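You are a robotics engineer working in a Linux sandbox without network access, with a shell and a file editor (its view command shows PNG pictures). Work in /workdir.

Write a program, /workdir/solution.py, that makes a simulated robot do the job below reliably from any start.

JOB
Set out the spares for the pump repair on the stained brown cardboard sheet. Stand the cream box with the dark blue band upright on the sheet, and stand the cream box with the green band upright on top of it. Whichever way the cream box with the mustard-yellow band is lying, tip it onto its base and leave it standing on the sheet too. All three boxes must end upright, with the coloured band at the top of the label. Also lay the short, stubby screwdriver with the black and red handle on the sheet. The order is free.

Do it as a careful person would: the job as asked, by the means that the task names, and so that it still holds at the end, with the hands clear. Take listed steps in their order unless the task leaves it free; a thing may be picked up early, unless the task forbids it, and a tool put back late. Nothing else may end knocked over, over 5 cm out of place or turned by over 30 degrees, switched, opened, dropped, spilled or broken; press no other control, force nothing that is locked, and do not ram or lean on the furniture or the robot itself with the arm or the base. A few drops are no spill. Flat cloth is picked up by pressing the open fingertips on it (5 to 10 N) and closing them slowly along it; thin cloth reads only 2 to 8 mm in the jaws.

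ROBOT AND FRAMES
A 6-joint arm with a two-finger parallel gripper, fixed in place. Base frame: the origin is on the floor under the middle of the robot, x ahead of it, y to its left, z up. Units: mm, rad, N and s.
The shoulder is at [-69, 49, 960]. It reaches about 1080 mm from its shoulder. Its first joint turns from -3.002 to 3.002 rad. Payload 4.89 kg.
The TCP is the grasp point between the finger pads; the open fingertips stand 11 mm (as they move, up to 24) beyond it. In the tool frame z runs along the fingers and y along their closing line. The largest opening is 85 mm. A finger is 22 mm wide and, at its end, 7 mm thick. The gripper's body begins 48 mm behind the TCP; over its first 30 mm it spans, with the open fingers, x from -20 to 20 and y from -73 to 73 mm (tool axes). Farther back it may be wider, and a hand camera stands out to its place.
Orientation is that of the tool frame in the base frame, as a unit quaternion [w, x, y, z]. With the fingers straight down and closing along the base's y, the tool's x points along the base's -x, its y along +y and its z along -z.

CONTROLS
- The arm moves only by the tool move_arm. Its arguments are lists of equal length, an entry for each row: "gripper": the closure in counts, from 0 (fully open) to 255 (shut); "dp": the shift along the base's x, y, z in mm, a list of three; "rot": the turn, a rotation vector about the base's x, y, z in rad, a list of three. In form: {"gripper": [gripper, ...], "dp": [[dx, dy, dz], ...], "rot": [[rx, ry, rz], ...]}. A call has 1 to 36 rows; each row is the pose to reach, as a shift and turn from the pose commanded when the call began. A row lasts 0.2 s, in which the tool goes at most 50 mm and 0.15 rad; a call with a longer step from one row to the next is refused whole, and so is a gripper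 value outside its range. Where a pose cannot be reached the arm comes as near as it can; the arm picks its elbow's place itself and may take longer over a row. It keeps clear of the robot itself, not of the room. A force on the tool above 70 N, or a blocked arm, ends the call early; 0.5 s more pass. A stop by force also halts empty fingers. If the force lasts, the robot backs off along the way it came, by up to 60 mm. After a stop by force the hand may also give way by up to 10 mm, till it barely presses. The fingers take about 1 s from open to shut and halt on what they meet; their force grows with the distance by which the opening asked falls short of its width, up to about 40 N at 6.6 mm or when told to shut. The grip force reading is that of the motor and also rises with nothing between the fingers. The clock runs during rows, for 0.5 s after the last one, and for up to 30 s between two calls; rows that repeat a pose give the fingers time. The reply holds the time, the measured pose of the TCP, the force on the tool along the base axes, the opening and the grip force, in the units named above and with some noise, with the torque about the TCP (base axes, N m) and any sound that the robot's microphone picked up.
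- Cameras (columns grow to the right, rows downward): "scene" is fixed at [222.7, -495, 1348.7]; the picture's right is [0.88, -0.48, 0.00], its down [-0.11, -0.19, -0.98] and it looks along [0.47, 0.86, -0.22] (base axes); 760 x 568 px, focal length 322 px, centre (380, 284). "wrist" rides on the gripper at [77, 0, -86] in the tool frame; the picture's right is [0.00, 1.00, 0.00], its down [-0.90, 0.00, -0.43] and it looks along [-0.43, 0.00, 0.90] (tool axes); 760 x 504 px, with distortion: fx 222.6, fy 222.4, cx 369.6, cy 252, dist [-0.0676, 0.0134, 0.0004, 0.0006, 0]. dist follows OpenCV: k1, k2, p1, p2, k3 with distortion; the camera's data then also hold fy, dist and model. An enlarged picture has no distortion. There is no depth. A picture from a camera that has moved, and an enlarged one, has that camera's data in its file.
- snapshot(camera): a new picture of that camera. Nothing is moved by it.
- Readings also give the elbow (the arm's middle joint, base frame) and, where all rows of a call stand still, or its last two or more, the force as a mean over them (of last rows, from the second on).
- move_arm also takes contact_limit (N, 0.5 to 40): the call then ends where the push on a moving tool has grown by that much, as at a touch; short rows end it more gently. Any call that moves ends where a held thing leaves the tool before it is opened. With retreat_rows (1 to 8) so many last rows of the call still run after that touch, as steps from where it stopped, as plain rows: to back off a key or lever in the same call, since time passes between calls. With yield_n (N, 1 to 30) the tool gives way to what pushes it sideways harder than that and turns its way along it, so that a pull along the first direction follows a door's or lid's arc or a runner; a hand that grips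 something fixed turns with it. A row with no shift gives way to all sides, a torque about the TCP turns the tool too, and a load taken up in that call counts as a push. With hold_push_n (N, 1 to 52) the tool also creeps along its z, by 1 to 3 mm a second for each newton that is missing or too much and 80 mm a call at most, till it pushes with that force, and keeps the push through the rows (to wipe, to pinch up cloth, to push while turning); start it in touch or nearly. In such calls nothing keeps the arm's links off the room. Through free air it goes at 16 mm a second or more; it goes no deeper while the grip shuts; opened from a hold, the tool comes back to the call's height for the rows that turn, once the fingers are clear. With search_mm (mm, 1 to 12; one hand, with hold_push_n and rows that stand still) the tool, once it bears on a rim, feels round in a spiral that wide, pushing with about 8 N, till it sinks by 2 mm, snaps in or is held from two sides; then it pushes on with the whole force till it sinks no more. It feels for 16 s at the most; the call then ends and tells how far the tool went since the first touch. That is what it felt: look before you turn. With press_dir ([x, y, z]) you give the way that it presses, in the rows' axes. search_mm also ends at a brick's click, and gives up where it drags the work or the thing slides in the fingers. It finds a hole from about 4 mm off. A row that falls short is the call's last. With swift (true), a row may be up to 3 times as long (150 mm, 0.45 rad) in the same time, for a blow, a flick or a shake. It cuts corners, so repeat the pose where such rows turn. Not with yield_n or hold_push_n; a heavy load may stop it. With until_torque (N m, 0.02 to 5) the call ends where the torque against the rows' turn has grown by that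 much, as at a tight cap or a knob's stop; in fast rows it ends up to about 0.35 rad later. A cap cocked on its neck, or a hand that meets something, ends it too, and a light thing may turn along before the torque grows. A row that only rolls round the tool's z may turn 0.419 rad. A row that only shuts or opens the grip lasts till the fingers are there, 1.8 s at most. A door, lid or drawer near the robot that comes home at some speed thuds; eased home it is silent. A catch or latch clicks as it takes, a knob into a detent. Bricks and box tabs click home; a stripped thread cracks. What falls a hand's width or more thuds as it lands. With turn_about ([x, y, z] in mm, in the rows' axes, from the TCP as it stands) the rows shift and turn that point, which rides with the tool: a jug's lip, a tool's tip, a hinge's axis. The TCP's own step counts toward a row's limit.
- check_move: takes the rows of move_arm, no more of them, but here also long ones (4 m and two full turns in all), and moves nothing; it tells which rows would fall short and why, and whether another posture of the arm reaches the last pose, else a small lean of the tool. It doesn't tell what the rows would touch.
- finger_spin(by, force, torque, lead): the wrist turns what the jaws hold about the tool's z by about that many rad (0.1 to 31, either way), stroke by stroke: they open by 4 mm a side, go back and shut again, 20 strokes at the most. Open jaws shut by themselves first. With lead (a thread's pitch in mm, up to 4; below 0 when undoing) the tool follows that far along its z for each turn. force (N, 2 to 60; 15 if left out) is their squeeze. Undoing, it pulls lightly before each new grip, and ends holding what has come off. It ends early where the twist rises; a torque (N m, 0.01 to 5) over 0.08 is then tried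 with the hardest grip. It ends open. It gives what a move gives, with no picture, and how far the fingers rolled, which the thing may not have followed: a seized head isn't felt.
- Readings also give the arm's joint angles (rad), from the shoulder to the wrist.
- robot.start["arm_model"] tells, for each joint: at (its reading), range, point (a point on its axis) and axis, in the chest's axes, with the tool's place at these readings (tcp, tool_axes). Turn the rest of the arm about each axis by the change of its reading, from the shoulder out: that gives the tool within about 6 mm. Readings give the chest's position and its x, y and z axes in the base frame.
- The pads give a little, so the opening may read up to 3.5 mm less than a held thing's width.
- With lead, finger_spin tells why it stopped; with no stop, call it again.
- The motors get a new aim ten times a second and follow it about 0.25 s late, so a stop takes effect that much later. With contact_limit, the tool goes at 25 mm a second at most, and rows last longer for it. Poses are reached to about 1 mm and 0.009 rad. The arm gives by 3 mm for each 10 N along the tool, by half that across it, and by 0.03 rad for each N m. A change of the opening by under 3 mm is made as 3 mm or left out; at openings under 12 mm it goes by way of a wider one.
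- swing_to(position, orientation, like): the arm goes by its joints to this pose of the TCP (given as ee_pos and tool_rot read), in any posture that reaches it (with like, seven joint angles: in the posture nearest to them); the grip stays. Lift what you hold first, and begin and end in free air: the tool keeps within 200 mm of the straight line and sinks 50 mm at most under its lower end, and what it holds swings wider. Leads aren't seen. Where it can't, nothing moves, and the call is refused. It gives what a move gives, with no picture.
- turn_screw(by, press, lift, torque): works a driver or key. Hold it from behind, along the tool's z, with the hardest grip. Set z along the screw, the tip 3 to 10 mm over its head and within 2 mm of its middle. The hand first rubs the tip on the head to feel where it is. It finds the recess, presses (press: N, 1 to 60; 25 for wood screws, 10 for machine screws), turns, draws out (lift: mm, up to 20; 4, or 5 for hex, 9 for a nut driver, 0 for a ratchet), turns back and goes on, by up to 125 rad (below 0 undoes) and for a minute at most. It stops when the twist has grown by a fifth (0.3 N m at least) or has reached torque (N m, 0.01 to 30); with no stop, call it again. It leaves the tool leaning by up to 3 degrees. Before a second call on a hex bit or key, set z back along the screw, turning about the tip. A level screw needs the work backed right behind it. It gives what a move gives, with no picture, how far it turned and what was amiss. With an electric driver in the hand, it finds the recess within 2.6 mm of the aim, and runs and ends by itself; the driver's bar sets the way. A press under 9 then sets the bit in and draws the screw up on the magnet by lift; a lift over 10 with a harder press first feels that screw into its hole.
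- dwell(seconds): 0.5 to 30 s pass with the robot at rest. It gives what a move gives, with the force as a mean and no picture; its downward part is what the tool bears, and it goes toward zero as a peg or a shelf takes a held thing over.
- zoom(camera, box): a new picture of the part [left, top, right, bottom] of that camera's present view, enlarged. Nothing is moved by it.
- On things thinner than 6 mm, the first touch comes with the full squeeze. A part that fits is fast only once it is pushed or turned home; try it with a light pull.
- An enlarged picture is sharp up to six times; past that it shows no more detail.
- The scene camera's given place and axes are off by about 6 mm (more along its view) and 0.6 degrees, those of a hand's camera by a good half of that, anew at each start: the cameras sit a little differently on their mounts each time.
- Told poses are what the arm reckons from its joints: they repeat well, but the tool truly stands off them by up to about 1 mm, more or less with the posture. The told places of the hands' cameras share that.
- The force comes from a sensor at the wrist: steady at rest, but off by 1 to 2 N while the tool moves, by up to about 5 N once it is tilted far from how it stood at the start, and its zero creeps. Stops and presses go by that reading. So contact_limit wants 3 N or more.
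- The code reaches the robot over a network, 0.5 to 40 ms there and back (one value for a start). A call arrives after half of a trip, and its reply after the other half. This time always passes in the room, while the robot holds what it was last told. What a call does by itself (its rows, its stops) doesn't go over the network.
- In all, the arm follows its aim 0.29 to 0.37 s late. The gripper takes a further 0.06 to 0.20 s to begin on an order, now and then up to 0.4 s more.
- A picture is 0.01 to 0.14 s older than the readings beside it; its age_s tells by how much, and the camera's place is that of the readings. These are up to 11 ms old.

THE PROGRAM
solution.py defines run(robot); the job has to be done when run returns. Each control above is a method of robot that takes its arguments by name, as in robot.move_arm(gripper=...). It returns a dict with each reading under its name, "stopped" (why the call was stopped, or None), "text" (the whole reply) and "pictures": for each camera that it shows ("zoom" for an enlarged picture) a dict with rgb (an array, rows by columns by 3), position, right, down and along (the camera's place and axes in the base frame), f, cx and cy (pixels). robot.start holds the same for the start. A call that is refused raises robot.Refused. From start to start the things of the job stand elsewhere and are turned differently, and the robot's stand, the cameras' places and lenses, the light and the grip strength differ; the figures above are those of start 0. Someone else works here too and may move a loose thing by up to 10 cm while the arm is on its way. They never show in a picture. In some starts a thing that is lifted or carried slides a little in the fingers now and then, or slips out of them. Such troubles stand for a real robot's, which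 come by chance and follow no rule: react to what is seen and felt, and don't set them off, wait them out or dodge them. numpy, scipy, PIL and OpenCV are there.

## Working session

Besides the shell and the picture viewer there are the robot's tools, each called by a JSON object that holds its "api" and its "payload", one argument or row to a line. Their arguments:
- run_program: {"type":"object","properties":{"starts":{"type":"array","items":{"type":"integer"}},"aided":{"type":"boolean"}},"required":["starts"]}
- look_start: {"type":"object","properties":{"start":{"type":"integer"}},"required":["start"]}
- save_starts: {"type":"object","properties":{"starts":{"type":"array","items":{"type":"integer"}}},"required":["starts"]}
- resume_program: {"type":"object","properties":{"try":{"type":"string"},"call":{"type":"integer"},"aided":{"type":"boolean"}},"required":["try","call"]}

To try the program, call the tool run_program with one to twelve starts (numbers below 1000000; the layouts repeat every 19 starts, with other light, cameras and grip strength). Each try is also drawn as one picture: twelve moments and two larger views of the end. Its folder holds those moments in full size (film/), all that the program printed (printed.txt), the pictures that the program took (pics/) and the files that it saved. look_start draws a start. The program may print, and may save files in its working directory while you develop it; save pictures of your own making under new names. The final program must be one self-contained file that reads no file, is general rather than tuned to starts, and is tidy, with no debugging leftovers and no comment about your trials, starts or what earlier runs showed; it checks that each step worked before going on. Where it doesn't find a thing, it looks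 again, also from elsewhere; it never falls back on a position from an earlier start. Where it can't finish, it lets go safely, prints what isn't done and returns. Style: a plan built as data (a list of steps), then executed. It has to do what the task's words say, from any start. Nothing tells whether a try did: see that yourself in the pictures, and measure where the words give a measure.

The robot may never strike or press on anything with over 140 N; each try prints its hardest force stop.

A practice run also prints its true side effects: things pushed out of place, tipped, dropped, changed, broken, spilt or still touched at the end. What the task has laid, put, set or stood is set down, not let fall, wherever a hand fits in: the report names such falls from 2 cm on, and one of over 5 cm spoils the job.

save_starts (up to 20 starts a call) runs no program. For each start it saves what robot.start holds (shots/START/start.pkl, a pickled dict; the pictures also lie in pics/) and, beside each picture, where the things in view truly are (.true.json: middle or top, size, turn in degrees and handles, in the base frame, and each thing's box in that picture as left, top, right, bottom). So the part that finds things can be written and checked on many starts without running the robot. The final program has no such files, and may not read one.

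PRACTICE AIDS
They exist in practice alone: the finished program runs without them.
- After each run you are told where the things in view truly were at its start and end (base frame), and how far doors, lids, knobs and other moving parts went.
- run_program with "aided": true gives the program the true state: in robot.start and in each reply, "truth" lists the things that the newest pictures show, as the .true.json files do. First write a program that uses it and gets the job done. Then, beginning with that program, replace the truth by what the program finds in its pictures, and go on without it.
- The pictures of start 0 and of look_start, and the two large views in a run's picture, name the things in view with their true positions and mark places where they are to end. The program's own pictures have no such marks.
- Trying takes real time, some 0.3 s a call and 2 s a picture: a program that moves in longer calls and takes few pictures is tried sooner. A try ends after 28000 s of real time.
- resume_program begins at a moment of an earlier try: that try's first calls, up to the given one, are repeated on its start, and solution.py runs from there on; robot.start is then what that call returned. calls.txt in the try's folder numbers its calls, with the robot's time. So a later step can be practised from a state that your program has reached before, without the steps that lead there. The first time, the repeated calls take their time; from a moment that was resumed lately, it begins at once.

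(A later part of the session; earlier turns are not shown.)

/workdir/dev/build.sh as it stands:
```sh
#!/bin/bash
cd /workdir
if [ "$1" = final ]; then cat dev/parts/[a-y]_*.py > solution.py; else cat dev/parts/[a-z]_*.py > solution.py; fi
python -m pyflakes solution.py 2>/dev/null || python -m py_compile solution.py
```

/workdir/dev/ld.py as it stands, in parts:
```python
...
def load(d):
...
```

```bash
cd /workdir && dev/build.sh final && wc -l solution.py && python -c "import ast;ast.parse(open('solution.py').read())" && sed -n 1,400p solution.py
```

```text
1545 solution.py
"""Set out the pump spares on the cardboard sheet.

The wrist camera is calibrated on the bench's paint marks, and models of the boxes, the
screwdriver and the sheet are fitted to its pictures. Each step of PLAN moves one thing along a
path that is checked for reach and clearance, and is repeated until a fresh look shows it done.
Lengths are in mm and angles in rad, in the base frame unless said otherwise.
"""
import itertools
from dataclasses import dataclass

import cv2
import numpy as np
from scipy import ndimage
from scipy.optimize import least_squares, minimize
from scipy.spatial.transform import Rotation

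BLUE, GREEN, YELLOW = "blue-band box", "green-band box", "yellow-band box"
DRIVER, SHEET = "stubby screwdriver", "cardboard sheet"
BOXES = (BLUE, GREEN, YELLOW)

# Each step: the thing, and what it is to end on. The stack is finished last, so that the arm
# never has to reach over it.
PLAN = [
    (DRIVER, SHEET),
    (BLUE, SHEET),
    (YELLOW, SHEET),
    (GREEN, BLUE),
]

# A box's axes: x along the label, y from the label to the back, z from the base to the band.
BOX_HALF = np.array([45.0, 35.0, 55.0])
# The screwdriver's x runs from the middle of its handle towards its tip.
DRIVER_RADIUS = 16.5
DRIVER_HALF = np.array([48.0, 18.0, DRIVER_RADIUS])
DRIVER_MIDDLE = np.array([26.0, 0.0, 0.0])
SHEET_THICKNESS = 5.0

X, Y, UP = np.eye(3)


class Trouble(Exception):
    """A step did not go as expected; the scene has to be looked at again."""


# ---------------------------------------------------------------------------------- geometry

def unit(v):
    return v / np.linalg.norm(v, axis=-1, keepdims=True)


def turn(rotvec):
    return Rotation.from_rotvec(rotvec.reshape(-1, 3)).as_matrix().reshape(*rotvec.shape, 3)


def turn_between(a, b):
    """The rotation vector that takes orientation a to b."""
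    change = b @ np.swapaxes(a, -1, -2)
    return Rotation.from_matrix(change.reshape(-1, 3, 3)).as_rotvec().reshape(change.shape[:-1])


def yawed(angle):
    return turn(np.multiply.outer(angle, UP))


def heading(angle):
    return np.stack([np.cos(angle), np.sin(angle), np.zeros_like(angle)], -1)


def bearing(v):
    return np.arctan2(v[..., 1], v[..., 0])


def shortfall(value, wanted):
    return np.maximum(wanted - value, 0)


def wrap(angle):
    return (angle + np.pi) % (2 * np.pi) - np.pi


def grid(*axes):
    """All combinations of the given coordinates, one point to a row."""
    return np.stack(np.meshgrid(*axes, indexing="ij"), -1).reshape(-1, len(axes)).astype(float)


@dataclass
class Pose:
    """A place and an orientation, or an array of them."""
    p: np.ndarray
    R: np.ndarray

    def __matmul__(self, other):
        return Pose(self.p + (self.R @ other.p[..., None])[..., 0], self.R @ other.R)

    def __getitem__(self, index):
        return Pose(self.p[index], self.R[index])

    def inverse(self):
        return Pose(-(self.p[..., None, :] @ self.R)[..., 0, :], np.swapaxes(self.R, -1, -2))

    def out(self, points):
        return points @ np.swapaxes(self.R, -1, -2) + (self.p if self.p.ndim == 1 else self.p[..., None, :])

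    def into(self, points):
        return (points - self.p) @ self.R

    def shifted(self, shift):
        return Pose(self.p + shift, self.R)

    def backed(self, distance):
        """Drawn back along its own z."""
        return self.shifted(-distance * self.R[..., 2])

    def near(self, other, distance, angle):
        return np.linalg.norm(self.p - other.p) < distance and np.linalg.norm(turn_between(self.R, other.R)) < angle


def block_distance(local, half):
    """Signed distance of points, given in a block's own axes, from that block."""
    d = np.abs(local) - half
    return np.linalg.norm(np.maximum(d, 0), axis=-1) + np.minimum(d.max(-1), 0)


def block_points(half, n):
    """Points spread over the faces of a block."""
    points = grid(*[np.linspace(-1, 1, n)] * 3)
    return points[np.abs(points).max(1) == 1] * half


def outside_of(name):
    """Points over the block that encloses a thing, in the thing's own axes."""
    return block_points(DRIVER_HALF, 3) + DRIVER_MIDDLE if name == DRIVER else block_points(BOX_HALF, 4)


def distance_from(name, pose, points):
    local = pose.into(points)
    return block_distance(local - DRIVER_MIDDLE, DRIVER_HALF) if name == DRIVER else block_distance(local, BOX_HALF)


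def half_height(box):
    return np.abs(box.R[..., 2, :]) @ BOX_HALF


def hidden_by(boxes, eye, points):
    """Which points lie behind one of the boxes, as seen from the eye."""
    hidden = np.zeros(len(points), bool)
    for box in boxes:
        start = box.into(eye)
        ray = box.into(points) - start + 1e-9
        near, far = (-BOX_HALF - start) / ray, (BOX_HALF - start) / ray
        enter, leave = np.minimum(near, far).max(1), np.maximum(near, far).min(1)
        hidden |= (enter < leave) & (enter < 0.995) & (leave > 0)
    return hidden


def finger_reach(opening):
    """How far the fingertips stand beyond the TCP."""
    return 24.0 - 13.0 * (opening / 85.0) ** 2.3


# ---------------------------------------------------------------------------------- pictures

MOUNT_SPREAD = np.array([3, 3, 3, 0.006, 0.006, 0.006])     # how far the camera may sit off its place


def ramp(value, zero, one):
    return np.clip((value - zero) / (one - zero), 0, 1)


def sample(image, uv):
    """The image's values at the given pixel positions."""
    flat = np.nan_to_num(uv).reshape(-1, 2).astype(np.float32)
    rows = np.resize(flat, (len(flat) // 1024 + 1, 1024, 2))
    values = cv2.remap(image, rows, None, cv2.INTER_LINEAR, borderMode=cv2.BORDER_REPLICATE)
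    return values.reshape(-1, *image.shape[2:])[:len(flat)].reshape(uv.shape[:-1] + image.shape[2:])


class View:
    """A wrist picture with its camera, and maps of the colours that matter."""

    def __init__(self, picture, hand, opening, mount=np.zeros(6), cast=np.zeros(3)):
        self.rgb = np.asarray(picture["rgb"])
        axes = np.column_stack([picture[k] for k in ("right", "down", "along")])
        self.told = Pose(np.array(picture["position"], float), Rotation.from_matrix(axes).as_matrix())
        self.hand = hand
        self.focal = np.array([picture["f"], picture.get("fy", picture["f"])], float)
        self.centre = np.array([picture["cx"], picture["cy"]], float) - 0.5
        self.dist = np.array(picture.get("dist", np.zeros(5)), float)
        self.opening = opening
        self.correct(mount, cast)

    def mounted(self, mount):
        return self.told @ Pose(mount[:3], turn(mount[3:]))

    def correct(self, mount, cast):
        """Apply the camera's mounting error and take out its colour cast."""
        self.camera = self.mounted(mount)
        self.free = self._free_of_hand()
        smooth = cv2.GaussianBlur(self.rgb.astype(np.float32), (0, 0), 0.7)
        self.tone = (np.log(smooth + 6) - cast).astype(np.float32)
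        rg, gb = self.tone[..., 0] - self.tone[..., 1], self.tone[..., 1] - self.tone[..., 2]
        white = np.percentile(self.tone[..., 1][self.free > 0], 90)
        light = self.tone.max(2) - float(white)
        self.chroma = np.dstack([rg, gb])
        self.teal = ramp(rg, -0.25, -0.45) * ramp(gb, 0.2, 0.1) * ramp(gb, -0.55, -0.45)
        self.paint = (self.teal > 0.9) & (rg < -0.6) & (light > -0.6) & (self.free > 0)
        cream = ramp(rg, -0.45, -0.25) * ramp(rg, 0.24, 0.14) * ramp(gb, -0.04, 0.02) * ramp(gb, 0.42, 0.3)
        self.cream = np.maximum(cream * ramp(light, -1.5, -1.1), ramp(smooth.min(2), 230, 245))     # or burnt out
        self.brown = ramp(rg, -0.15, -0.05) * ramp(rg, 0.5, 0.4) * ramp(gb, 0.25, 0.35)
        self.backdrop = np.max([self.teal, self.brown * ramp(light, -1.6, -1.2), ramp(light, -0.4, -0.2)], 0)
        self.red = ramp(rg, 0.15, 0.5) * ramp(gb, 0.4, 0.25) * self.free
        self.black = (ramp(light, -0.25, -0.55) * ramp(rg, -0.7, -0.35) * ramp(rg, 0.35, 0.1)
                      * ramp(gb, 0.35, 0.2) * self.free)

    def pixels(self, points):
        local = self.camera.into(points)
        x, y = np.moveaxis(local[..., :2] / np.maximum(local[..., 2:], 1e-3), -1, 0)
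        k1, k2, p1, p2, k3 = self.dist
        r = np.minimum(x * x + y * y, 25)
        radial = 1 + r * (k1 + r * (k2 + r * k3))
        bent = np.stack([x * radial + 2 * p1 * x * y + p2 * (r + 2 * x * x),
                         y * radial + 2 * p2 * x * y + p1 * (r + 2 * y * y)], -1)
        return np.clip(bent * self.focal + self.centre, -5000, 5000)

    def local_rays(self, uv):
        ideal = cv2.undistortPointsIter(((uv - self.centre) / self.focal).reshape(-1, 1, 2), np.eye(3),
                                        self.dist, None, None, (cv2.TERM_CRITERIA_COUNT, 30, 0))
        return unit(np.c_[ideal.reshape(-1, 2), np.ones(len(uv))])

    def shows(self, points, boxes=()):
        """Which points are in the picture, and neither behind the hand nor behind a box."""
        flat = points.reshape(-1, 3)
        seen = sample(self.free, self.pixels(flat)) > 0.99
        return (seen & ~hidden_by(boxes, self.camera.p, flat)).reshape(points.shape[:-1])

    def _free_of_hand(self):
        free = np.zeros(self.rgb.shape[:2], np.float32)
        free[3:-3, 3:-3] = 1
        w, tip = self.opening / 2, finger_reach(self.opening)
        parts = [grid([-24, 24], [-34, 34], [-47, -80])]
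        for side in (-1, 1):
            pad = grid([-12, 12], [w - 1.5, w + 10], [tip, tip - 40])
            link = np.vstack([grid([-20, 20], [w - 2, w + 22], [tip - 39]), grid([-20, 20], [4, 68], [-76])])
            parts += [pad * [1, side, 1], link * [1, side, 1]]
        for part in parts:
            outline = cv2.convexHull(self.pixels(self.hand.out(part)).round().astype(np.int32))
            cv2.fillConvexPoly(free, outline, 0)
        return cv2.erode(free, np.ones((5, 5), np.uint8))


def onto_plane(camera, local_rays, z):
    rays = local_rays @ camera.R.T
    return camera.p + rays * ((z - camera.p[2]) / rays[:, 2:])


def shared_marks(views):
    """Marks on the bench's paint that two views share: (view, rays, view, rays) for each pair."""
    sift, found = cv2.SIFT_create(contrastThreshold=0.015), []
    for view in views:
        on_paint = (cv2.blur(view.paint.astype(np.float32), (21, 21)) > 0.4) & (view.free > 0)
        marks, codes = sift.detectAndCompute(view.rgb[..., 1:].mean(2).astype(np.uint8), on_paint.astype(np.uint8))
        if len(marks) > 10:
            found.append((view, view.local_rays(np.array([m.pt for m in marks]) - 0.25), codes))
    pairs = []
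    for (a, rays_a, codes_a), (b, rays_b, codes_b) in itertools.combinations(found, 2):
        good = [m for m, n in cv2.BFMatcher().knnMatch(codes_a, codes_b, k=2) if m.distance < 0.8 * n.distance]
        if good and np.linalg.norm(a.told.p - b.told.p) > 60:
            pairs.append((a, rays_a[[m.queryIdx for m in good]], b, rays_b[[m.trainIdx for m in good]]))
    return pairs


def calibrate(views):
    """The bench's height and the camera's mounting error, or None if too few marks are seen."""
    pairs = shared_marks(views)
    if not pairs:
        return None

    def misses(z, mount):
        return np.vstack([onto_plane(a.mounted(mount), ra, z) - onto_plane(b.mounted(mount), rb, z)
                          for a, ra, b, rb in pairs])[:, :2]

    def agreeing(z, mount, within):
        return np.linalg.norm(misses(z, mount), axis=1) < within

    def residuals(fit, keep):
        miss = misses(fit[0], fit[1:])[keep].ravel()
        return np.r_[miss / (1 + miss ** 2) ** 0.25 * np.sqrt(50 / keep.sum()), fit[1:] / MOUNT_SPREAD]

    heights = np.arange(300.0, min(v.told.p[2] for v in views) - 100, 4)
    fit = np.r_[max(heights, key=lambda z: agreeing(z, np.zeros(6), 12).sum()), np.zeros(6)]
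    for within in (20, 6, 3):
        keep = agreeing(fit[0], fit[1:], within)
        if keep.sum() < 30:
            return None
        fit = least_squares(residuals, fit, x_scale=np.r_[3, MOUNT_SPREAD], args=(keep,)).x
    return fit[0], fit[1:]


def colour_cast(views):
    """The camera's tint in log RGB, judged by the bench's blue paint."""
    rg, gb = np.median(np.vstack([v.chroma[v.paint] for v in views]), axis=0) - (-0.86, -0.115)
    return np.array([rg, 0.0, -gb])


# ------------------------------------------------------------------------------ finding boxes

def _edge_samples():
    """Points along a box's edges, with each edge's direction and the normals of its two faces."""
    axes, rows = np.eye(3), []
    for along, i, j in ((0, 1, 2), (1, 2, 0), (2, 0, 1)):
        for a, b, t in grid([-1, 1], [-1, 1], np.linspace(-0.9, 0.9, 12)):
            rows.append([(a * axes[i] + b * axes[j] + t * axes[along]) * BOX_HALF,
                         axes[along], a * axes[i], b * axes[j]])
    return np.moveaxis(np.array(rows), 1, 0)


def _face_samples():
    """Points within a box's faces, with the faces' normals."""
    axes, rows, spots = np.eye(3), [], np.linspace(-0.8, 0.8, 5)
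    for across, i, j in ((0, 1, 2), (1, 2, 0), (2, 0, 1)):
        for side, a, b in grid([-1, 1], spots, spots):
            rows.append([(side * axes[across] + a * axes[i] + b * axes[j]) * BOX_HALF, side * axes[across]])
    return np.moveaxis(np.array(rows), 1, 0)


EDGE_POINTS, EDGE_DIRECTIONS, EDGE_FACE_A, EDGE_FACE_B = _edge_samples()
FACE_POINTS, FACE_NORMALS = _face_samples()
HALF_TURNS = [np.eye(3)] + [turn(np.pi * axis) for axis in np.eye(3)]
RESTING = [np.eye(3), turn(Y * np.pi / 2), turn(X * np.pi / 2)]     # standing, on a side, on a face
BAND_POINTS = grid(np.linspace(-36, 36, 9), [-BOX_HALF[1]], [42, 45, 48])
LABEL_POINTS = grid(np.linspace(-36, 36, 7), [-BOX_HALF[1]], np.linspace(-44, 22, 5))
# The angles, in the plane of log red/green and log green/blue, of a band's tint against its label.
BAND_HUES = {YELLOW: (0.8, 1.8), GREEN: (2.6, 3.3), BLUE: (3.45, 4.55)}
RESTING_FREEDOM = np.diag([15, 15, 2.5, 0.02, 0.02, 0.2])     # what is unknown of a box at rest
GOOD_FIT, SURE_FIT = 0.6, 0.75


def edge_profiles(view, box, others, reach):
    """For the box's visible edge points: how strong an edge the picture has at each step across."""
    to_eye = unit(box.into(view.camera.p) - EDGE_POINTS)
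    facing_a, facing_b = (to_eye * EDGE_FACE_A).sum(1), (to_eye * EDGE_FACE_B).sum(1)
    index = np.flatnonzero((np.maximum(facing_a, facing_b) > 0.1) & view.shows(box.out(EDGE_POINTS), others))
    points = box.out(EDGE_POINTS[index])
    uv = view.pixels(points)
    normal = unit(view.pixels(points + EDGE_DIRECTIONS[index] @ box.R.T) - uv + 1e-9) @ [[0, 1], [-1, 0]]
    normal *= np.sign(((uv - view.pixels(box.p)) * normal).sum(1, keepdims=True) + 1e-9)
    steps = np.arange(-reach - 2, reach + 2.5)
    line = uv[:, None] + steps[:, None] * normal[:, None]
    tangent = (normal @ [[0, 1], [-1, 0]])[:, None]
    tone = sum(sample(view.tone, line + t * tangent) for t in (-1.5, 0, 1.5)) / 3
    contrast = np.linalg.norm(tone[:, 3:-1] - tone[:, 1:-3], axis=2)
    cream = sample(view.cream, line)
    outline = (np.minimum(facing_a, facing_b) < 0)[index, None]
    beside = np.where(outline, cream[:, :-4], np.maximum(cream[:, :-4], cream[:, 4:]))
    return index, uv, normal, contrast * (sample(view.free, line[:, 2:-2]) > 0.99), beside


def edge_matches(view, box, others, reach):
    """Pair each visible edge point with the likeliest edge pixel within reach."""
    index, uv, normal, contrast, beside = edge_profiles(view, box, others, reach + 1)
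    before, here, after = contrast[:, :-2], contrast[:, 1:-1], contrast[:, 2:]
    steps = np.arange(-reach, reach + 0.5)
    strength = (here >= before) * (here >= after) * here / (here + 0.1) * (0.4 + 0.6 * beside[:, 1:-1])
    best = np.arange(len(index)), np.argmax(strength * np.exp(-0.4 * (steps / reach) ** 2), 1)
    bend = np.minimum(before[best] - 2 * here[best] + after[best], -1e-6)
    offset = steps[best[1]] + np.clip((before[best] - after[best]) / (2 * bend), -0.5, 0.5)
    return index, uv + offset[:, None] * normal, normal, strength[best] * (here[best] > 0.05)


def edge_support(view, box, others):
    """From 0 to 1, for each of the box's visible edge points: whether the picture has an edge there."""
    index, found, normal, strength = edge_matches(view, box, others, 3)
    miss = ((view.pixels(box.out(EDGE_POINTS[index])) - found) * normal).sum(1)
    allowed = 1.0 + view.focal[0] / np.linalg.norm(box.p - view.camera.p) * 0.7
    return ramp(np.abs(miss), allowed + 1, allowed - 0.5) * ramp(strength, 0.1, 0.3)


def edge_score(views, box, others):
    """How well the pictures bear out a box's edges alone, for where shadows hide its colour."""
    support = np.concatenate([edge_support(view, box, others) for view in views])
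    return support.sum() / max(len(support), 16)


def box_score(views, box, others):
    """From 0 to 1: how well the pictures bear out the box's edges and its cream faces."""
    faces, points = [], box.out(FACE_POINTS)
    for view in views:
        facing = (unit(box.into(view.camera.p) - FACE_POINTS) * FACE_NORMALS).sum(1)
        seen = (facing > 0.25) & view.shows(points, others)
        printed_or_shaded = np.maximum(np.abs(FACE_NORMALS[seen, 1]), FACE_NORMALS[seen] @ box.R[2] < 0.5)
        faces.extend(np.minimum(sample(view.cream, view.pixels(points[seen])) + 0.5 * printed_or_shaded, 1))
    return edge_score(views, box, others) * ramp(np.mean(faces), 0.3, 0.9) if len(faces) >= 10 else 0.0


def fit_box(views, box, others, freedom, reaches=(10, 6, 4, 3, 2)):
    """Move a box onto its edges in the pictures. Each row of freedom is a shift and a turn about
    its middle, as large as is to be expected."""
    def moved(amounts):
        twist = amounts @ freedom
        return Pose(box.p + twist[:3], turn(twist[3:]) @ box.R)
```

{"api": "run_program", "payload": {
  "starts": [100,101,102,103,104,105,106,107,108,109,110,111],
  "aided": false
}}

```text
start 100: the program ran to its end; ended at 207 s after 102 calls; force stops 0; side effects: none; picture: runs/034_start100/film.png
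truly, at the start (base frame, mm): gasket set box middle [414.0, 717.0, 925.0], turned -45.0 degrees; oily cardboard sheet middle [681.0, 318.0, 764.0], turned -45.0 degrees; fuel filter box middle [403.0, 728.0, 815.0], turned -45.0 degrees; pump diaphragm box middle [485.0, 646.0, 805.0], turned -47.0 degrees; stubby screwdriver middle [797.0, 514.0, 776.0], turned -3.0 degrees
truly, at the end (base frame, mm): gasket set box middle [660.0, 249.0, 821.0], turned -60.0 degrees; oily cardboard sheet middle [681.0, 318.0, 764.0], turned -45.0 degrees; fuel filter box middle [660.0, 249.0, 931.0], turned -60.0 degrees; pump diaphragm box middle [589.0, 360.0, 820.0], turned -60.0 degrees
truly, parts that move: oily pump rocker arm turns from 0 (shut) to 13 (open) degrees: -0 at the start, -0 to -0 on the way, -0 at the end; oily pump priming lever turns from 0 (shut) to 16 (open) degrees: -0 at the start, -0 to -0 on the way, -0 at the end
All the spares are set out.

start 101: the program ran to its end; ended at 241 s after 120 calls; force stops 0; side effects: none; picture: runs/034_start101/film.png
truly, at the start (base frame, mm): gasket set box middle [308.0, 540.0, 925.0], turned -45.0 degrees; oily cardboard sheet middle [575.0, 141.0, 764.0], turned -45.0 degrees; fuel filter box middle [297.0, 552.0, 815.0], turned -45.0 degrees; pump diaphragm box middle [379.0, 469.0, 805.0], turned -47.0 degrees; stubby screwdriver middle [597.0, 490.0, 776.0], turned -111.0 degrees
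truly, at the end (base frame, mm): gasket set box middle [549.0, 80.0, 821.0], turned -60.0 degrees; oily cardboard sheet middle [575.0, 141.0, 764.0], turned -45.0 degrees; fuel filter box middle [550.0, 80.0, 931.0], turned -60.0 degrees; pump diaphragm box middle [488.0, 193.0, 820.0], turned -61.0 degrees
truly, parts that move: oily pump rocker arm turns from 0 (shut) to 13 (open) degrees: -0 at the start, -0 to -0 on the way, -0 at the end; oily pump priming lever turns from 0 (shut) to 16 (open) degrees: -0 at the start, -0 to -0 on the way, -0 at the end
All the spares are set out.

start 102: the program ran to its end; ended at 223 s after 110 calls; force stops 0; side effects: none; picture: runs/034_start102/film.png
truly, at the start (base frame, mm): gasket set box middle [379.0, 611.0, 925.0], turned -45.0 degrees; oily cardboard sheet middle [645.0, 212.0, 764.0], turned -45.0 degrees; fuel filter box middle [367.0, 622.0, 815.0], turned -45.0 degrees; pump diaphragm box middle [450.0, 540.0, 805.0], turned -47.0 degrees; stubby screwdriver middle [826.0, 445.0, 776.0], turned -173.0 degrees
truly, at the end (base frame, mm): gasket set box middle [633.0, 164.0, 821.0], turned -90.0 degrees; oily cardboard sheet middle [646.0, 212.0, 764.0], turned -45.0 degrees; fuel filter box middle [632.0, 163.0, 931.0], turned -90.0 degrees; pump diaphragm box middle [610.0, 305.0, 820.0], turned -63.0 degrees; stubby screwdriver middle [544.0, 228.0, 782.0], turned 120.0 degrees
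truly, parts that move: oily pump rocker arm turns from 0 (shut) to 13 (open) degrees: -0 at the start, -0 to -0 on the way, -0 at the end; oily pump priming lever turns from 0 (shut) to 16 (open) degrees: -0 at the start, -0 to -0 on the way, -0 at the end
All the spares are set out.

start 103: the program ran to its end; ended at 225 s after 112 calls; force stops 0; side effects: none; picture: runs/034_start103/film.png
truly, at the start (base frame, mm): gasket set box middle [450.0, 611.0, 925.0], turned -45.0 degrees; oily cardboard sheet middle [716.0, 212.0, 764.0], turned -45.0 degrees; fuel filter box middle [438.0, 622.0, 815.0], turned -45.0 degrees; pump diaphragm box middle [521.0, 540.0, 805.0], turned -47.0 degrees; stubby screwdriver middle [875.0, 471.0, 776.0], turned 144.0 degrees
truly, at the end (base frame, mm): gasket set box middle [710.0, 149.0, 821.0], turned -91.0 degrees; oily cardboard sheet middle [716.0, 212.0, 764.0], turned -45.0 degrees; fuel filter box middle [710.0, 149.0, 931.0], turned -90.0 degrees; pump diaphragm box middle [677.0, 292.0, 820.0], turned -63.0 degrees; stubby screwdriver middle [617.0, 233.0, 781.0], turned 120.0 degrees
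truly, parts that move: oily pump rocker arm turns from 0 (shut) to 13 (open) degrees: -0 at the start, -0 to -0 on the way, -0 at the end; oily pump priming lever turns from 0 (shut) to 16 (open) degrees: -0 at the start, -0 to -0 on the way, -0 at the end
All the spares are set out.

start 104: the program ran to its end; ended at 212 s after 104 calls; force stops 0; side effects: none; picture: runs/034_start104/film.png
truly, at the start (base frame, mm): gasket set box middle [343.0, 717.0, 925.0], turned -45.0 degrees; oily cardboard sheet middle [610.0, 318.0, 764.0], turned -45.0 degrees; fuel filter box middle [332.0, 728.0, 815.0], turned -45.0 degrees; pump diaphragm box middle [415.0, 646.0, 805.0], turned -47.0 degrees; stubby screwdriver middle [563.0, 702.0, 776.0], turned 15.0 degrees
truly, at the end (base frame, mm): gasket set box middle [590.0, 250.0, 821.0], turned -60.0 degrees; oily cardboard sheet middle [610.0, 318.0, 764.0], turned -45.0 degrees; fuel filter box middle [590.0, 250.0, 931.0], turned -60.0 degrees; pump diaphragm box middle [518.0, 362.0, 820.0], turned -60.0 degrees
truly, parts that move: oily pump rocker arm turns from 0 (shut) to 13 (open) degrees: -0 at the start, -0 to -0 on the way, -0 at the end; oily pump priming lever turns from 0 (shut) to 16 (open) degrees: -0 at the start, -0 to -0 on the way, -0 at the end
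All the spares are set out.

start 105: the program ran to its end; ended at 216 s after 104 calls; force stops 0; side effects: none; picture: runs/034_start105/film.png
truly, at the start (base frame, mm): gasket set box middle [414.0, 717.0, 925.0], turned -45.0 degrees; oily cardboard sheet middle [681.0, 318.0, 764.0], turned -45.0 degrees; fuel filter box middle [403.0, 728.0, 815.0], turned -45.0 degrees; pump diaphragm box middle [485.0, 646.0, 805.0], turned -47.0 degrees; stubby screwdriver middle [656.0, 593.0, 776.0], turned -64.0 degrees
truly, at the end (base frame, mm): gasket set box middle [669.0, 249.0, 821.0], turned -70.0 degrees; oily cardboard sheet middle [681.0, 318.0, 764.0], turned -45.0 degrees; fuel filter box middle [670.0, 248.0, 932.0], turned -70.0 degrees; pump diaphragm box middle [589.0, 362.0, 820.0], turned -50.0 degrees
truly, parts that move: oily pump rocker arm turns from 0 (shut) to 13 (open) degrees: -0 at the start, -0 to -0 on the way, -0 at the end; oily pump priming lever turns from 0 (shut) to 16 (open) degrees: -0 at the start, -0 to -0 on the way, -0 at the end
All the spares are set out.

start 106: the program ran to its end; ended at 224 s after 114 calls; force stops 0; side effects: none; picture: runs/034_start106/film.png
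truly, at the start (base frame, mm): gasket set box middle [308.0, 682.0, 925.0], turned -45.0 degrees; oily cardboard sheet middle [575.0, 282.0, 764.0], turned -45.0 degrees; fuel filter box middle [297.0, 693.0, 815.0], turned -45.0 degrees; pump diaphragm box middle [379.0, 611.0, 805.0], turned -47.0 degrees; stubby screwdriver middle [567.0, 610.0, 776.0], turned 66.0 degrees
truly, at the end (base frame, mm): gasket set box middle [551.0, 219.0, 821.0], turned -50.0 degrees; oily cardboard sheet middle [575.0, 282.0, 764.0], turned -45.0 degrees; fuel filter box middle [552.0, 220.0, 931.0], turned -50.0 degrees; pump diaphragm box middle [478.0, 332.0, 820.0], turned -50.0 degrees; stubby screwdriver middle [577.0, 330.0, 782.0], turned 121.0 degrees; steel cleaning wire middle [862.0, 346.0, 761.0], turned -2.0 degrees; oily pump rocker arm middle [960.0, 499.0, 831.0], turned to -0.0 degrees (shut 0.0, open 13.0); fuel lift pump middle [992.0, 477.0, 799.0], turned -124.0 degrees; oily pump priming lever middle [964.0, 525.0, 784.0], turned to -0.0 degrees (shut 0.0, open 16.0)
truly, parts that move: oily pump rocker arm turns from 0 (shut) to 13 (open) degrees: -0 at the start, -0 to -0 on the way, -0 at the end; oily pump priming lever turns from 0 (shut) to 16 (open) degrees: -0 at the start, -0 to -0 on the way, -0 at the end
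All the spares are set out.

start 107: the program ran to its end; ended at 247 s after 121 calls; force stops 0; side effects: none; picture: runs/034_start107/film.png
truly, at the start (base frame, mm): gasket set box middle [379.0, 682.0, 925.0], turned -45.0 degrees; oily cardboard sheet middle [645.0, 282.0, 764.0], turned -45.0 degrees; fuel filter box middle [367.0, 693.0, 815.0], turned -45.0 degrees; pump diaphragm box middle [450.0, 611.0, 805.0], turned -47.0 degrees; stubby screwdriver middle [720.0, 691.0, 776.0], turned 169.0 degrees
truly, at the end (base frame, mm): gasket set box middle [619.0, 221.0, 821.0], turned -60.0 degrees; oily cardboard sheet middle [646.0, 282.0, 764.0], turned -45.0 degrees; fuel filter box middle [619.0, 222.0, 931.0], turned -61.0 degrees; pump diaphragm box middle [558.0, 336.0, 820.0], turned -60.0 degrees
truly, parts that move: oily pump rocker arm turns from 0 (shut) to 13 (open) degrees: -0 at the start, -0 to -0 on the way, -0 at the end; oily pump priming lever turns from 0 (shut) to 16 (open) degrees: -0 at the start, -0 to -0 on the way, -0 at the end
Looking again: the fingers met something beside the green-band box.
All the spares are set out.

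start 108: the program ran to its end; ended at 250 s after 124 calls; force stops 0; side effects: none; picture: runs/034_start108/film.png
truly, at the start (base frame, mm): gasket set box middle [344.0, 576.0, 925.0], turned -45.0 degrees; oily cardboard sheet middle [610.0, 176.0, 764.0], turned -45.0 degrees; fuel filter box middle [332.0, 587.0, 815.0], turned -45.0 degrees; pump diaphragm box middle [415.0, 505.0, 805.0], turned -47.0 degrees; stubby screwdriver middle [663.0, 451.0, 776.0], turned -150.0 degrees
truly, at the end (base frame, mm): gasket set box middle [599.0, 121.0, 821.0], turned -100.0 degrees; oily cardboard sheet middle [610.0, 176.0, 764.0], turned -45.0 degrees; fuel filter box middle [598.0, 120.0, 931.0], turned -100.0 degrees; pump diaphragm box middle [569.0, 261.0, 820.0], turned -71.0 degrees; stubby screwdriver middle [516.0, 182.0, 782.0], turned 121.0 degrees
truly, parts that move: oily pump rocker arm turns from 0 (shut) to 13 (open) degrees: -0 at the start, -0 to -0 on the way, -0 at the end; oily pump priming lever turns from 0 (shut) to 16 (open) degrees: -0 at the start, -0 to -0 on the way, -0 at the end
Looking again: the stubby screwdriver is not between the fingers.
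All the spares are set out.

start 109: the program ran to its end; ended at 246 s after 115 calls; force stops 0; side effects: none; picture: runs/034_start109/film.png
truly, at the start (base frame, mm): gasket set box middle [379.0, 540.0, 925.0], turned -45.0 degrees; oily cardboard sheet middle [645.0, 141.0, 764.0], turned -45.0 degrees; fuel filter box middle [368.0, 552.0, 815.0], turned -45.0 degrees; pump diaphragm box middle [450.0, 469.0, 805.0], turned -47.0 degrees; stubby screwdriver middle [631.0, 537.0, 776.0], turned -14.0 degrees
truly, at the end (base frame, mm): gasket set box middle [640.0, 92.0, 821.0], turned -90.0 degrees; oily cardboard sheet middle [646.0, 141.0, 764.0], turned -45.0 degrees; fuel filter box middle [640.0, 91.0, 931.0], turned -90.0 degrees; pump diaphragm box middle [610.0, 231.0, 820.0], turned -60.0 degrees; stubby screwdriver middle [547.0, 153.0, 782.0], turned 121.0 degrees
truly, parts that move: oily pump rocker arm turns from 0 (shut) to 13 (open) degrees: -0 at the start, -0 to -0 on the way, -0 at the end
Looking again: the fingers met something beside the yellow-band box.
All the spares are set out.

start 110: the program ran to its end; ended at 258 s after 127 calls; force stops 0; side effects: none; picture: runs/034_start110/film.png
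truly, at the start (base frame, mm): gasket set box middle [344.0, 576.0, 925.0], turned -45.0 degrees; oily cardboard sheet middle [610.0, 176.0, 764.0], turned -45.0 degrees; fuel filter box middle [332.0, 587.0, 815.0], turned -45.0 degrees; pump diaphragm box middle [415.0, 505.0, 805.0], turned -47.0 degrees; stubby screwdriver middle [652.0, 501.0, 776.0], turned 122.0 degrees
truly, at the end (base frame, mm): gasket set box middle [589.0, 111.0, 821.0], turned -60.0 degrees; oily cardboard sheet middle [610.0, 176.0, 764.0], turned -45.0 degrees; fuel filter box middle [590.0, 111.0, 931.0], turned -60.0 degrees; pump diaphragm box middle [518.0, 222.0, 820.0], turned -60.0 degrees; stubby screwdriver middle [616.0, 224.0, 782.0], turned 120.0 degrees
truly, parts that move: oily pump rocker arm turns from 0 (shut) to 13 (open) degrees: -0 at the start, -0 to -0 on the way, -0 at the end; oily pump priming lever turns from 0 (shut) to 16 (open) degrees: -0 at the start, -0 to -0 on the way, -0 at the end
Looking again: the stubby screwdriver is not between the fingers.
All the spares are set out.

start 111: the program ran to its end; ended at 257 s after 133 calls; force stops 0; side effects: none; picture: runs/034_start111/film.png
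truly, at the start (base frame, mm): gasket set box middle [414.0, 576.0, 925.0], turned -45.0 degrees; oily cardboard sheet middle [681.0, 176.0, 764.0], turned -45.0 degrees; fuel filter box middle [403.0, 587.0, 815.0], turned -45.0 degrees; pump diaphragm box middle [485.0, 505.0, 805.0], turned -47.0 degrees; stubby screwdriver middle [708.0, 453.0, 776.0], turned 62.0 degrees
truly, at the end (base frame, mm): gasket set box middle [659.0, 111.0, 821.0], turned -60.0 degrees; oily cardboard sheet middle [681.0, 176.0, 764.0], turned -45.0 degrees; fuel filter box middle [659.0, 111.0, 931.0], turned -61.0 degrees; pump diaphragm box middle [588.0, 223.0, 820.0], turned -60.0 degrees; stubby screwdriver middle [686.0, 223.0, 782.0], turned 121.0 degrees
truly, parts that move: oily pump rocker arm turns from 0 (shut) to 13 (open) degrees: -0 at the start, -0 to -0 on the way, -0 at the end; oily pump priming lever turns from 0 (shut) to 16 (open) degrees: -0 at the start, -0 to -0 on the way, -0 at the end
Looking again: stopped in row 6: the held thing left the tool; the commanded pose is now the measured one.
All the spares are set out.
```

View /workdir/runs/034_start100/film.png

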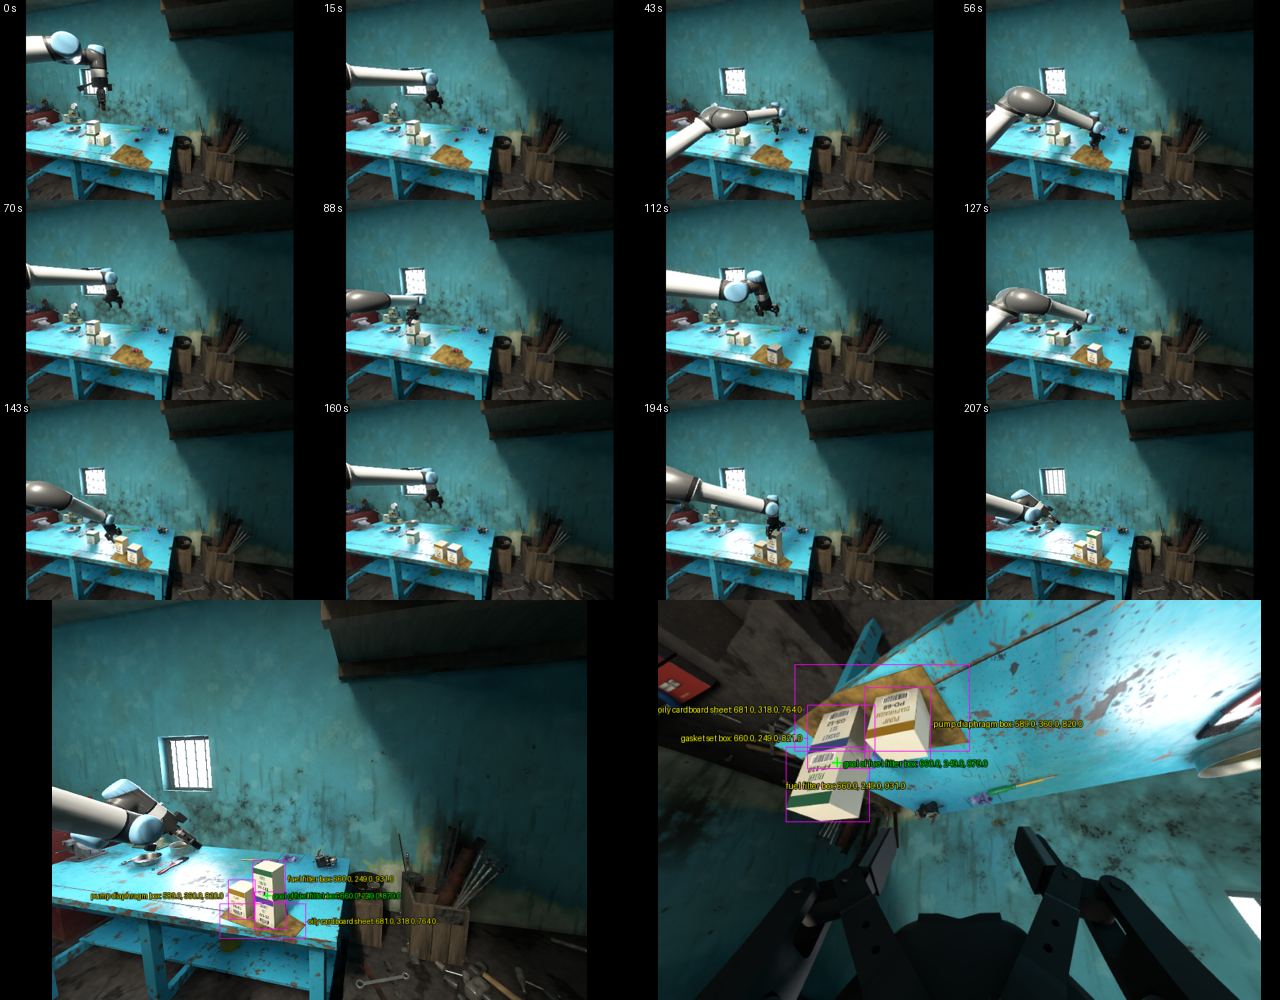

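```bash
cd /workdir/runs && for s in 100 107 111; do ls 034_start$s; ls 034_start$s/pics | grep png | tr '\n' ' '; echo; ls 034_start$s/film; done
```

```text
calls.txt
film
film.png
pics
printed.txt
solution.py
000_scene.png 000_wrist.png 002_wrist.png 005_wrist.png 008_wrist.png 010_wrist.png 013_wrist.png 016_wrist.png 019_wrist.png 022_wrist.png 026_wrist.png 029_wrist.png 032_wrist.png 037_wrist.png 040_wrist.png 042_wrist.png 045_wrist.png 048_wrist.png 052_wrist.png 055_wrist.png 057_wrist.png 061_wrist.png 066_wrist.png 068_wrist.png 071_wrist.png 074_wrist.png 077_wrist.png 081_wrist.png 083_wrist.png 086_wrist.png 089_wrist.png 094_wrist.png 097_wrist.png 099_wrist.png 102_wrist.png 105_wrist.png 108_wrist.png 111_wrist.png 113_wrist.png 116_wrist.png 121_wrist.png 123_wrist.png 126_wrist.png 
00_0s.png
01_15s.png
02_43s.png
03_56s.png
04_70s.png
05_88s.png
06_112s.png
07_127s.png
08_143s.png
09_160s.png
10_194s.png
11_207s.png
calls.txt
film
film.png
pics
printed.txt
solution.py
000_scene.png 000_wrist.png 002_wrist.png 005_wrist.png 008_wrist.png 010_wrist.png 013_wrist.png 016_wrist.png 019_wrist.png 022_wrist.png 028_wrist.png 031_wrist.png 033_wrist.png 037_wrist.png 042_wrist.png 044_wrist.png 047_wrist.png 050_wrist.png 053_wrist.png 059_wrist.png 062_wrist.png 064_wrist.png 068_wrist.png 073_wrist.png 075_wrist.png 077_wrist.png 080_wrist.png 083_wrist.png 089_wrist.png 091_wrist.png 094_wrist.png 097_wrist.png 102_wrist.png 104_wrist.png 106_wrist.png 109_wrist.png 115_wrist.png 117_wrist.png 119_wrist.png 122_wrist.png 125_wrist.png 128_wrist.png 131_wrist.png 133_wrist.png 136_wrist.png 141_wrist.png 143_wrist.png 145_wrist.png 
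00_0s.png
01_19s.png
02_46s.png
03_61s.png
04_77s.png
05_92s.png
06_117s.png
07_140s.png
08_160s.png
09_186s.png
10_224s.png
11_247s.png
calls.txt
film
film.png
pics
printed.txt
solution.py
000_scene.png 000_wrist.png 002_wrist.png 005_wrist.png 007_wrist.png 010_wrist.png 012_wrist.png 015_wrist.png 018_wrist.png 021_wrist.png 024_wrist.png 030_wrist.png 033_wrist.png 035_wrist.png 039_wrist.png 044_wrist.png 046_wrist.png 049_wrist.png 052_wrist.png 055_wrist.png 061_wrist.png 064_wrist.png 066_wrist.png 070_wrist.png 075_wrist.png 077_wrist.png 079_wrist.png 082_wrist.png 085_wrist.png 091_wrist.png 093_wrist.png 096_wrist.png 099_wrist.png 104_wrist.png 106_wrist.png 108_wrist.png 111_wrist.png 114_wrist.png 120_wrist.png 126_wrist.png 128_wrist.png 130_wrist.png 133_wrist.png 136_wrist.png 141_wrist.png 144_wrist.png 146_wrist.png 149_wrist.png 154_wrist.png 156_wrist.png 158_wrist.png 
00_0s.png
01_20s.png
02_47s.png
03_60s.png
04_75s.png
05_96s.png
06_115s.png
07_146s.png
08_170s.png
09_194s.png
10_235s.png
11_257s.png
```

```bash
cd /workdir && cat > dev/endviews.py <<'EOF'
import sys, glob, json, numpy as np, cv2
from PIL import Image, ImageDraw
run, out = sys.argv[1], sys.argv[2]
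sheets = dict(a.split("=") for a in sys.argv[3:])
tiles = []
for s, xy in sheets.items():
    c = np.r_[[float(v) for v in xy.split(",")], 800]
    files = sorted(glob.glob(f"runs/{run}_start{s}/pics/*_wrist.png"))[-3:]
    row = []
    for f in files:
        j = json.load(open(f[:-4] + ".json"))
        R = np.column_stack([j[k] for k in ("right", "down", "along")])
        loc = (c - np.array(j["position"])) @ R
        u, v = loc[:2] / loc[2] * j["f"] + [j["cx"], j["cy"]]
        h = int(190 / np.linalg.norm(loc) * j["f"] * 1.25)
        im = Image.open(f).convert("RGB").crop((int(u - h), int(v - h), int(u + h), int(v + h))).rotate(180).resize((260, 260), Image.LANCZOS)
        ImageDraw.Draw(im).text((3, 3), f"{s} {f.split('/')[-1][:3]}", fill=(255, 255, 0))
        row.append(np.asarray(im))
    tiles.append(np.hstack(row))
if len(tiles) % 2: tiles.append(np.zeros_like(tiles[0]))
Image.fromarray(np.vstack([np.hstack(tiles[i:i + 2]) for i in range(0, len(tiles), 2)])).save(out)
EOF
python dev/endviews.py 034 /tmp/e1.png 100=681,318 101=575,141 102=646,212 103=716,212 104=610,318 105=681,318
python dev/endviews.py 034 /tmp/e2.png 106=575,282 107=646,282 108=610,176 109=646,141 110=610,176 111=681,176
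```

```text
(no output)
```

View /tmp/e1.png

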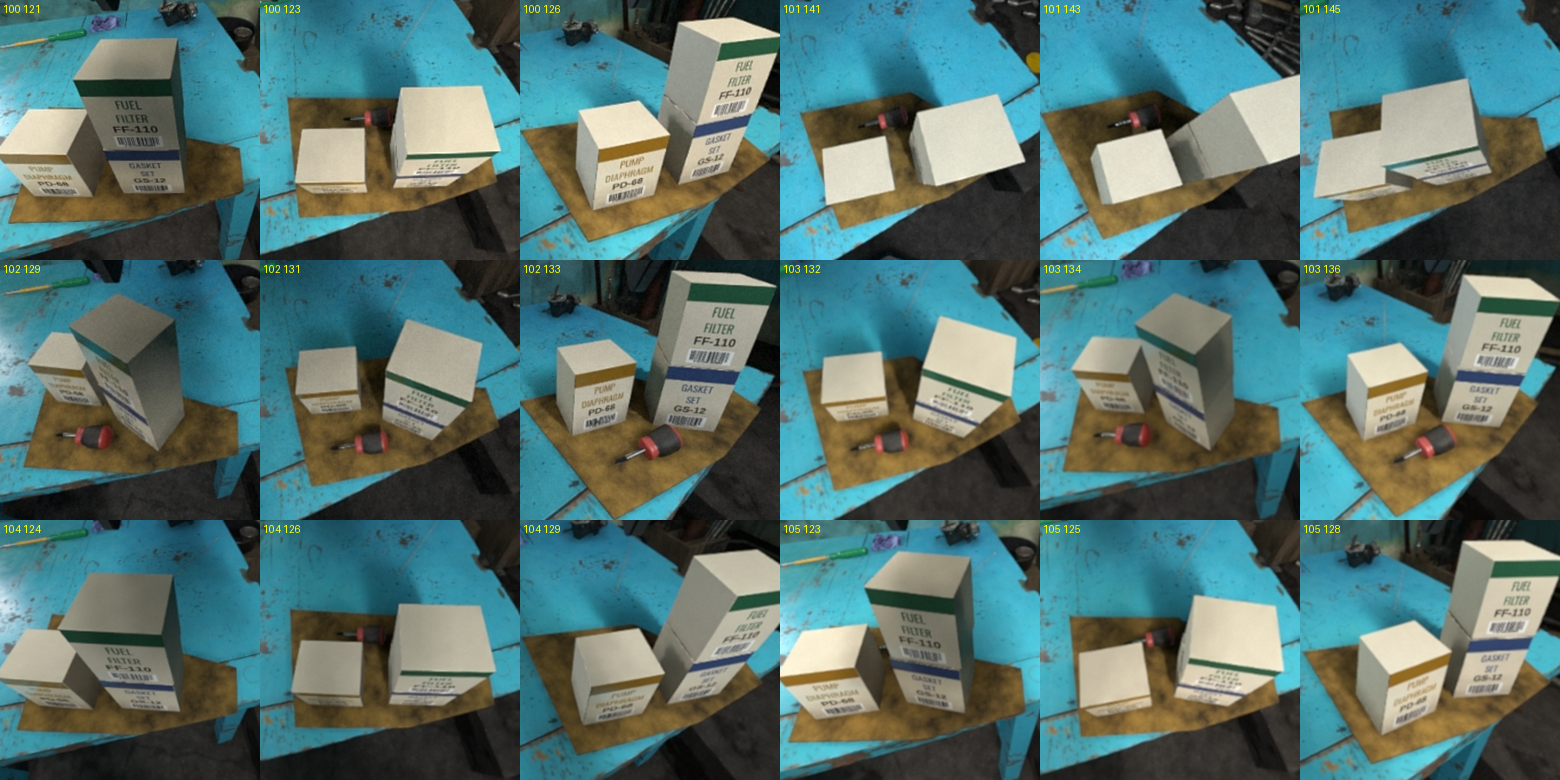

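View /tmp/e2.png

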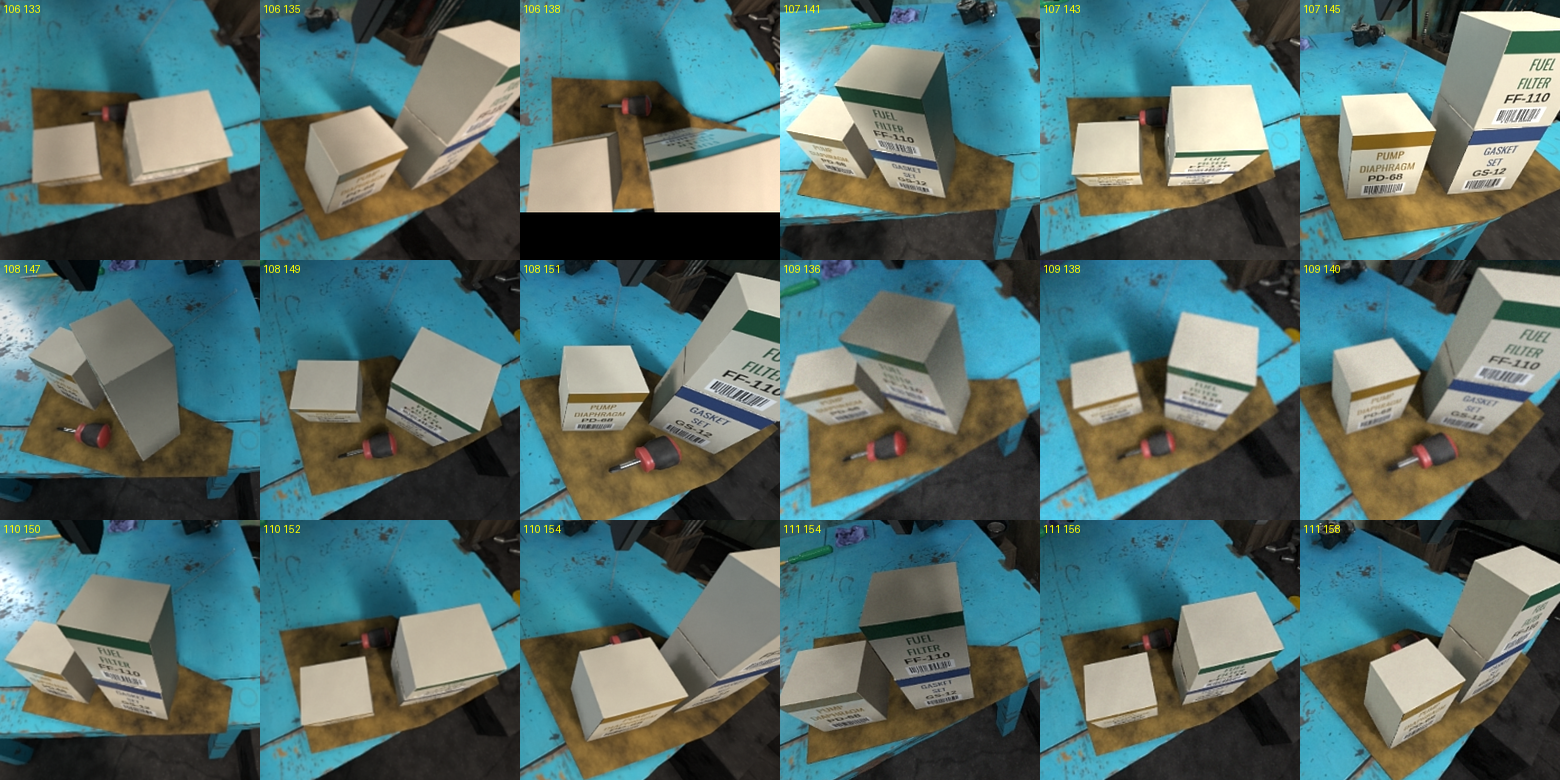

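```bash
cd /workdir/runs && for s in 107 109 108 110 111; do echo "== $s"; cat 034_start$s/printed.txt; done; echo; sed -n 1,200p 034_start107/calls.txt | cut -c1-170 | sed -n 84,112p
```

```text
== 107
Looking again: the fingers met something beside the green-band box.
All the spares are set out.
== 109
Looking again: the fingers met something beside the yellow-band box.
All the spares are set out.
== 108
Looking again: the stubby screwdriver is not between the fingers.
All the spares are set out.
== 110
Looking again: the stubby screwdriver is not between the fingers.
All the spares are set out.
== 111
Looking again: stopped in row 6: the held thing left the tool; the commanded pose is now the measured one.
All the spares are set out.

84 175.9 s move_arm
85 175.9 s snapshot
86 178.9 s move_arm
87 178.9 s snapshot
88 186.2 s move_arm
89 186.2 s snapshot
90 187.3 s move_arm
91 189.3 s move_arm
92 191.0 s move_arm
93 196.5 s move_arm
94 196.5 s snapshot
95 199.8 s move_arm
96 199.8 s snapshot
97 202.8 s move_arm
98 202.8 s snapshot
99 210.4 s move_arm
100 210.4 s snapshot
101 211.5 s move_arm
102 214.4 s move_arm
103 214.4 s snapshot
104 216.1 s move_arm
105 217.6 s move_arm
106 217.6 s snapshot
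107 223.9 s move_arm
108 223.9 s snapshot
109 227.9 s move_arm
110 227.9 s snapshot
111 228.8 s move_arm
112 232.2 s move_arm
```

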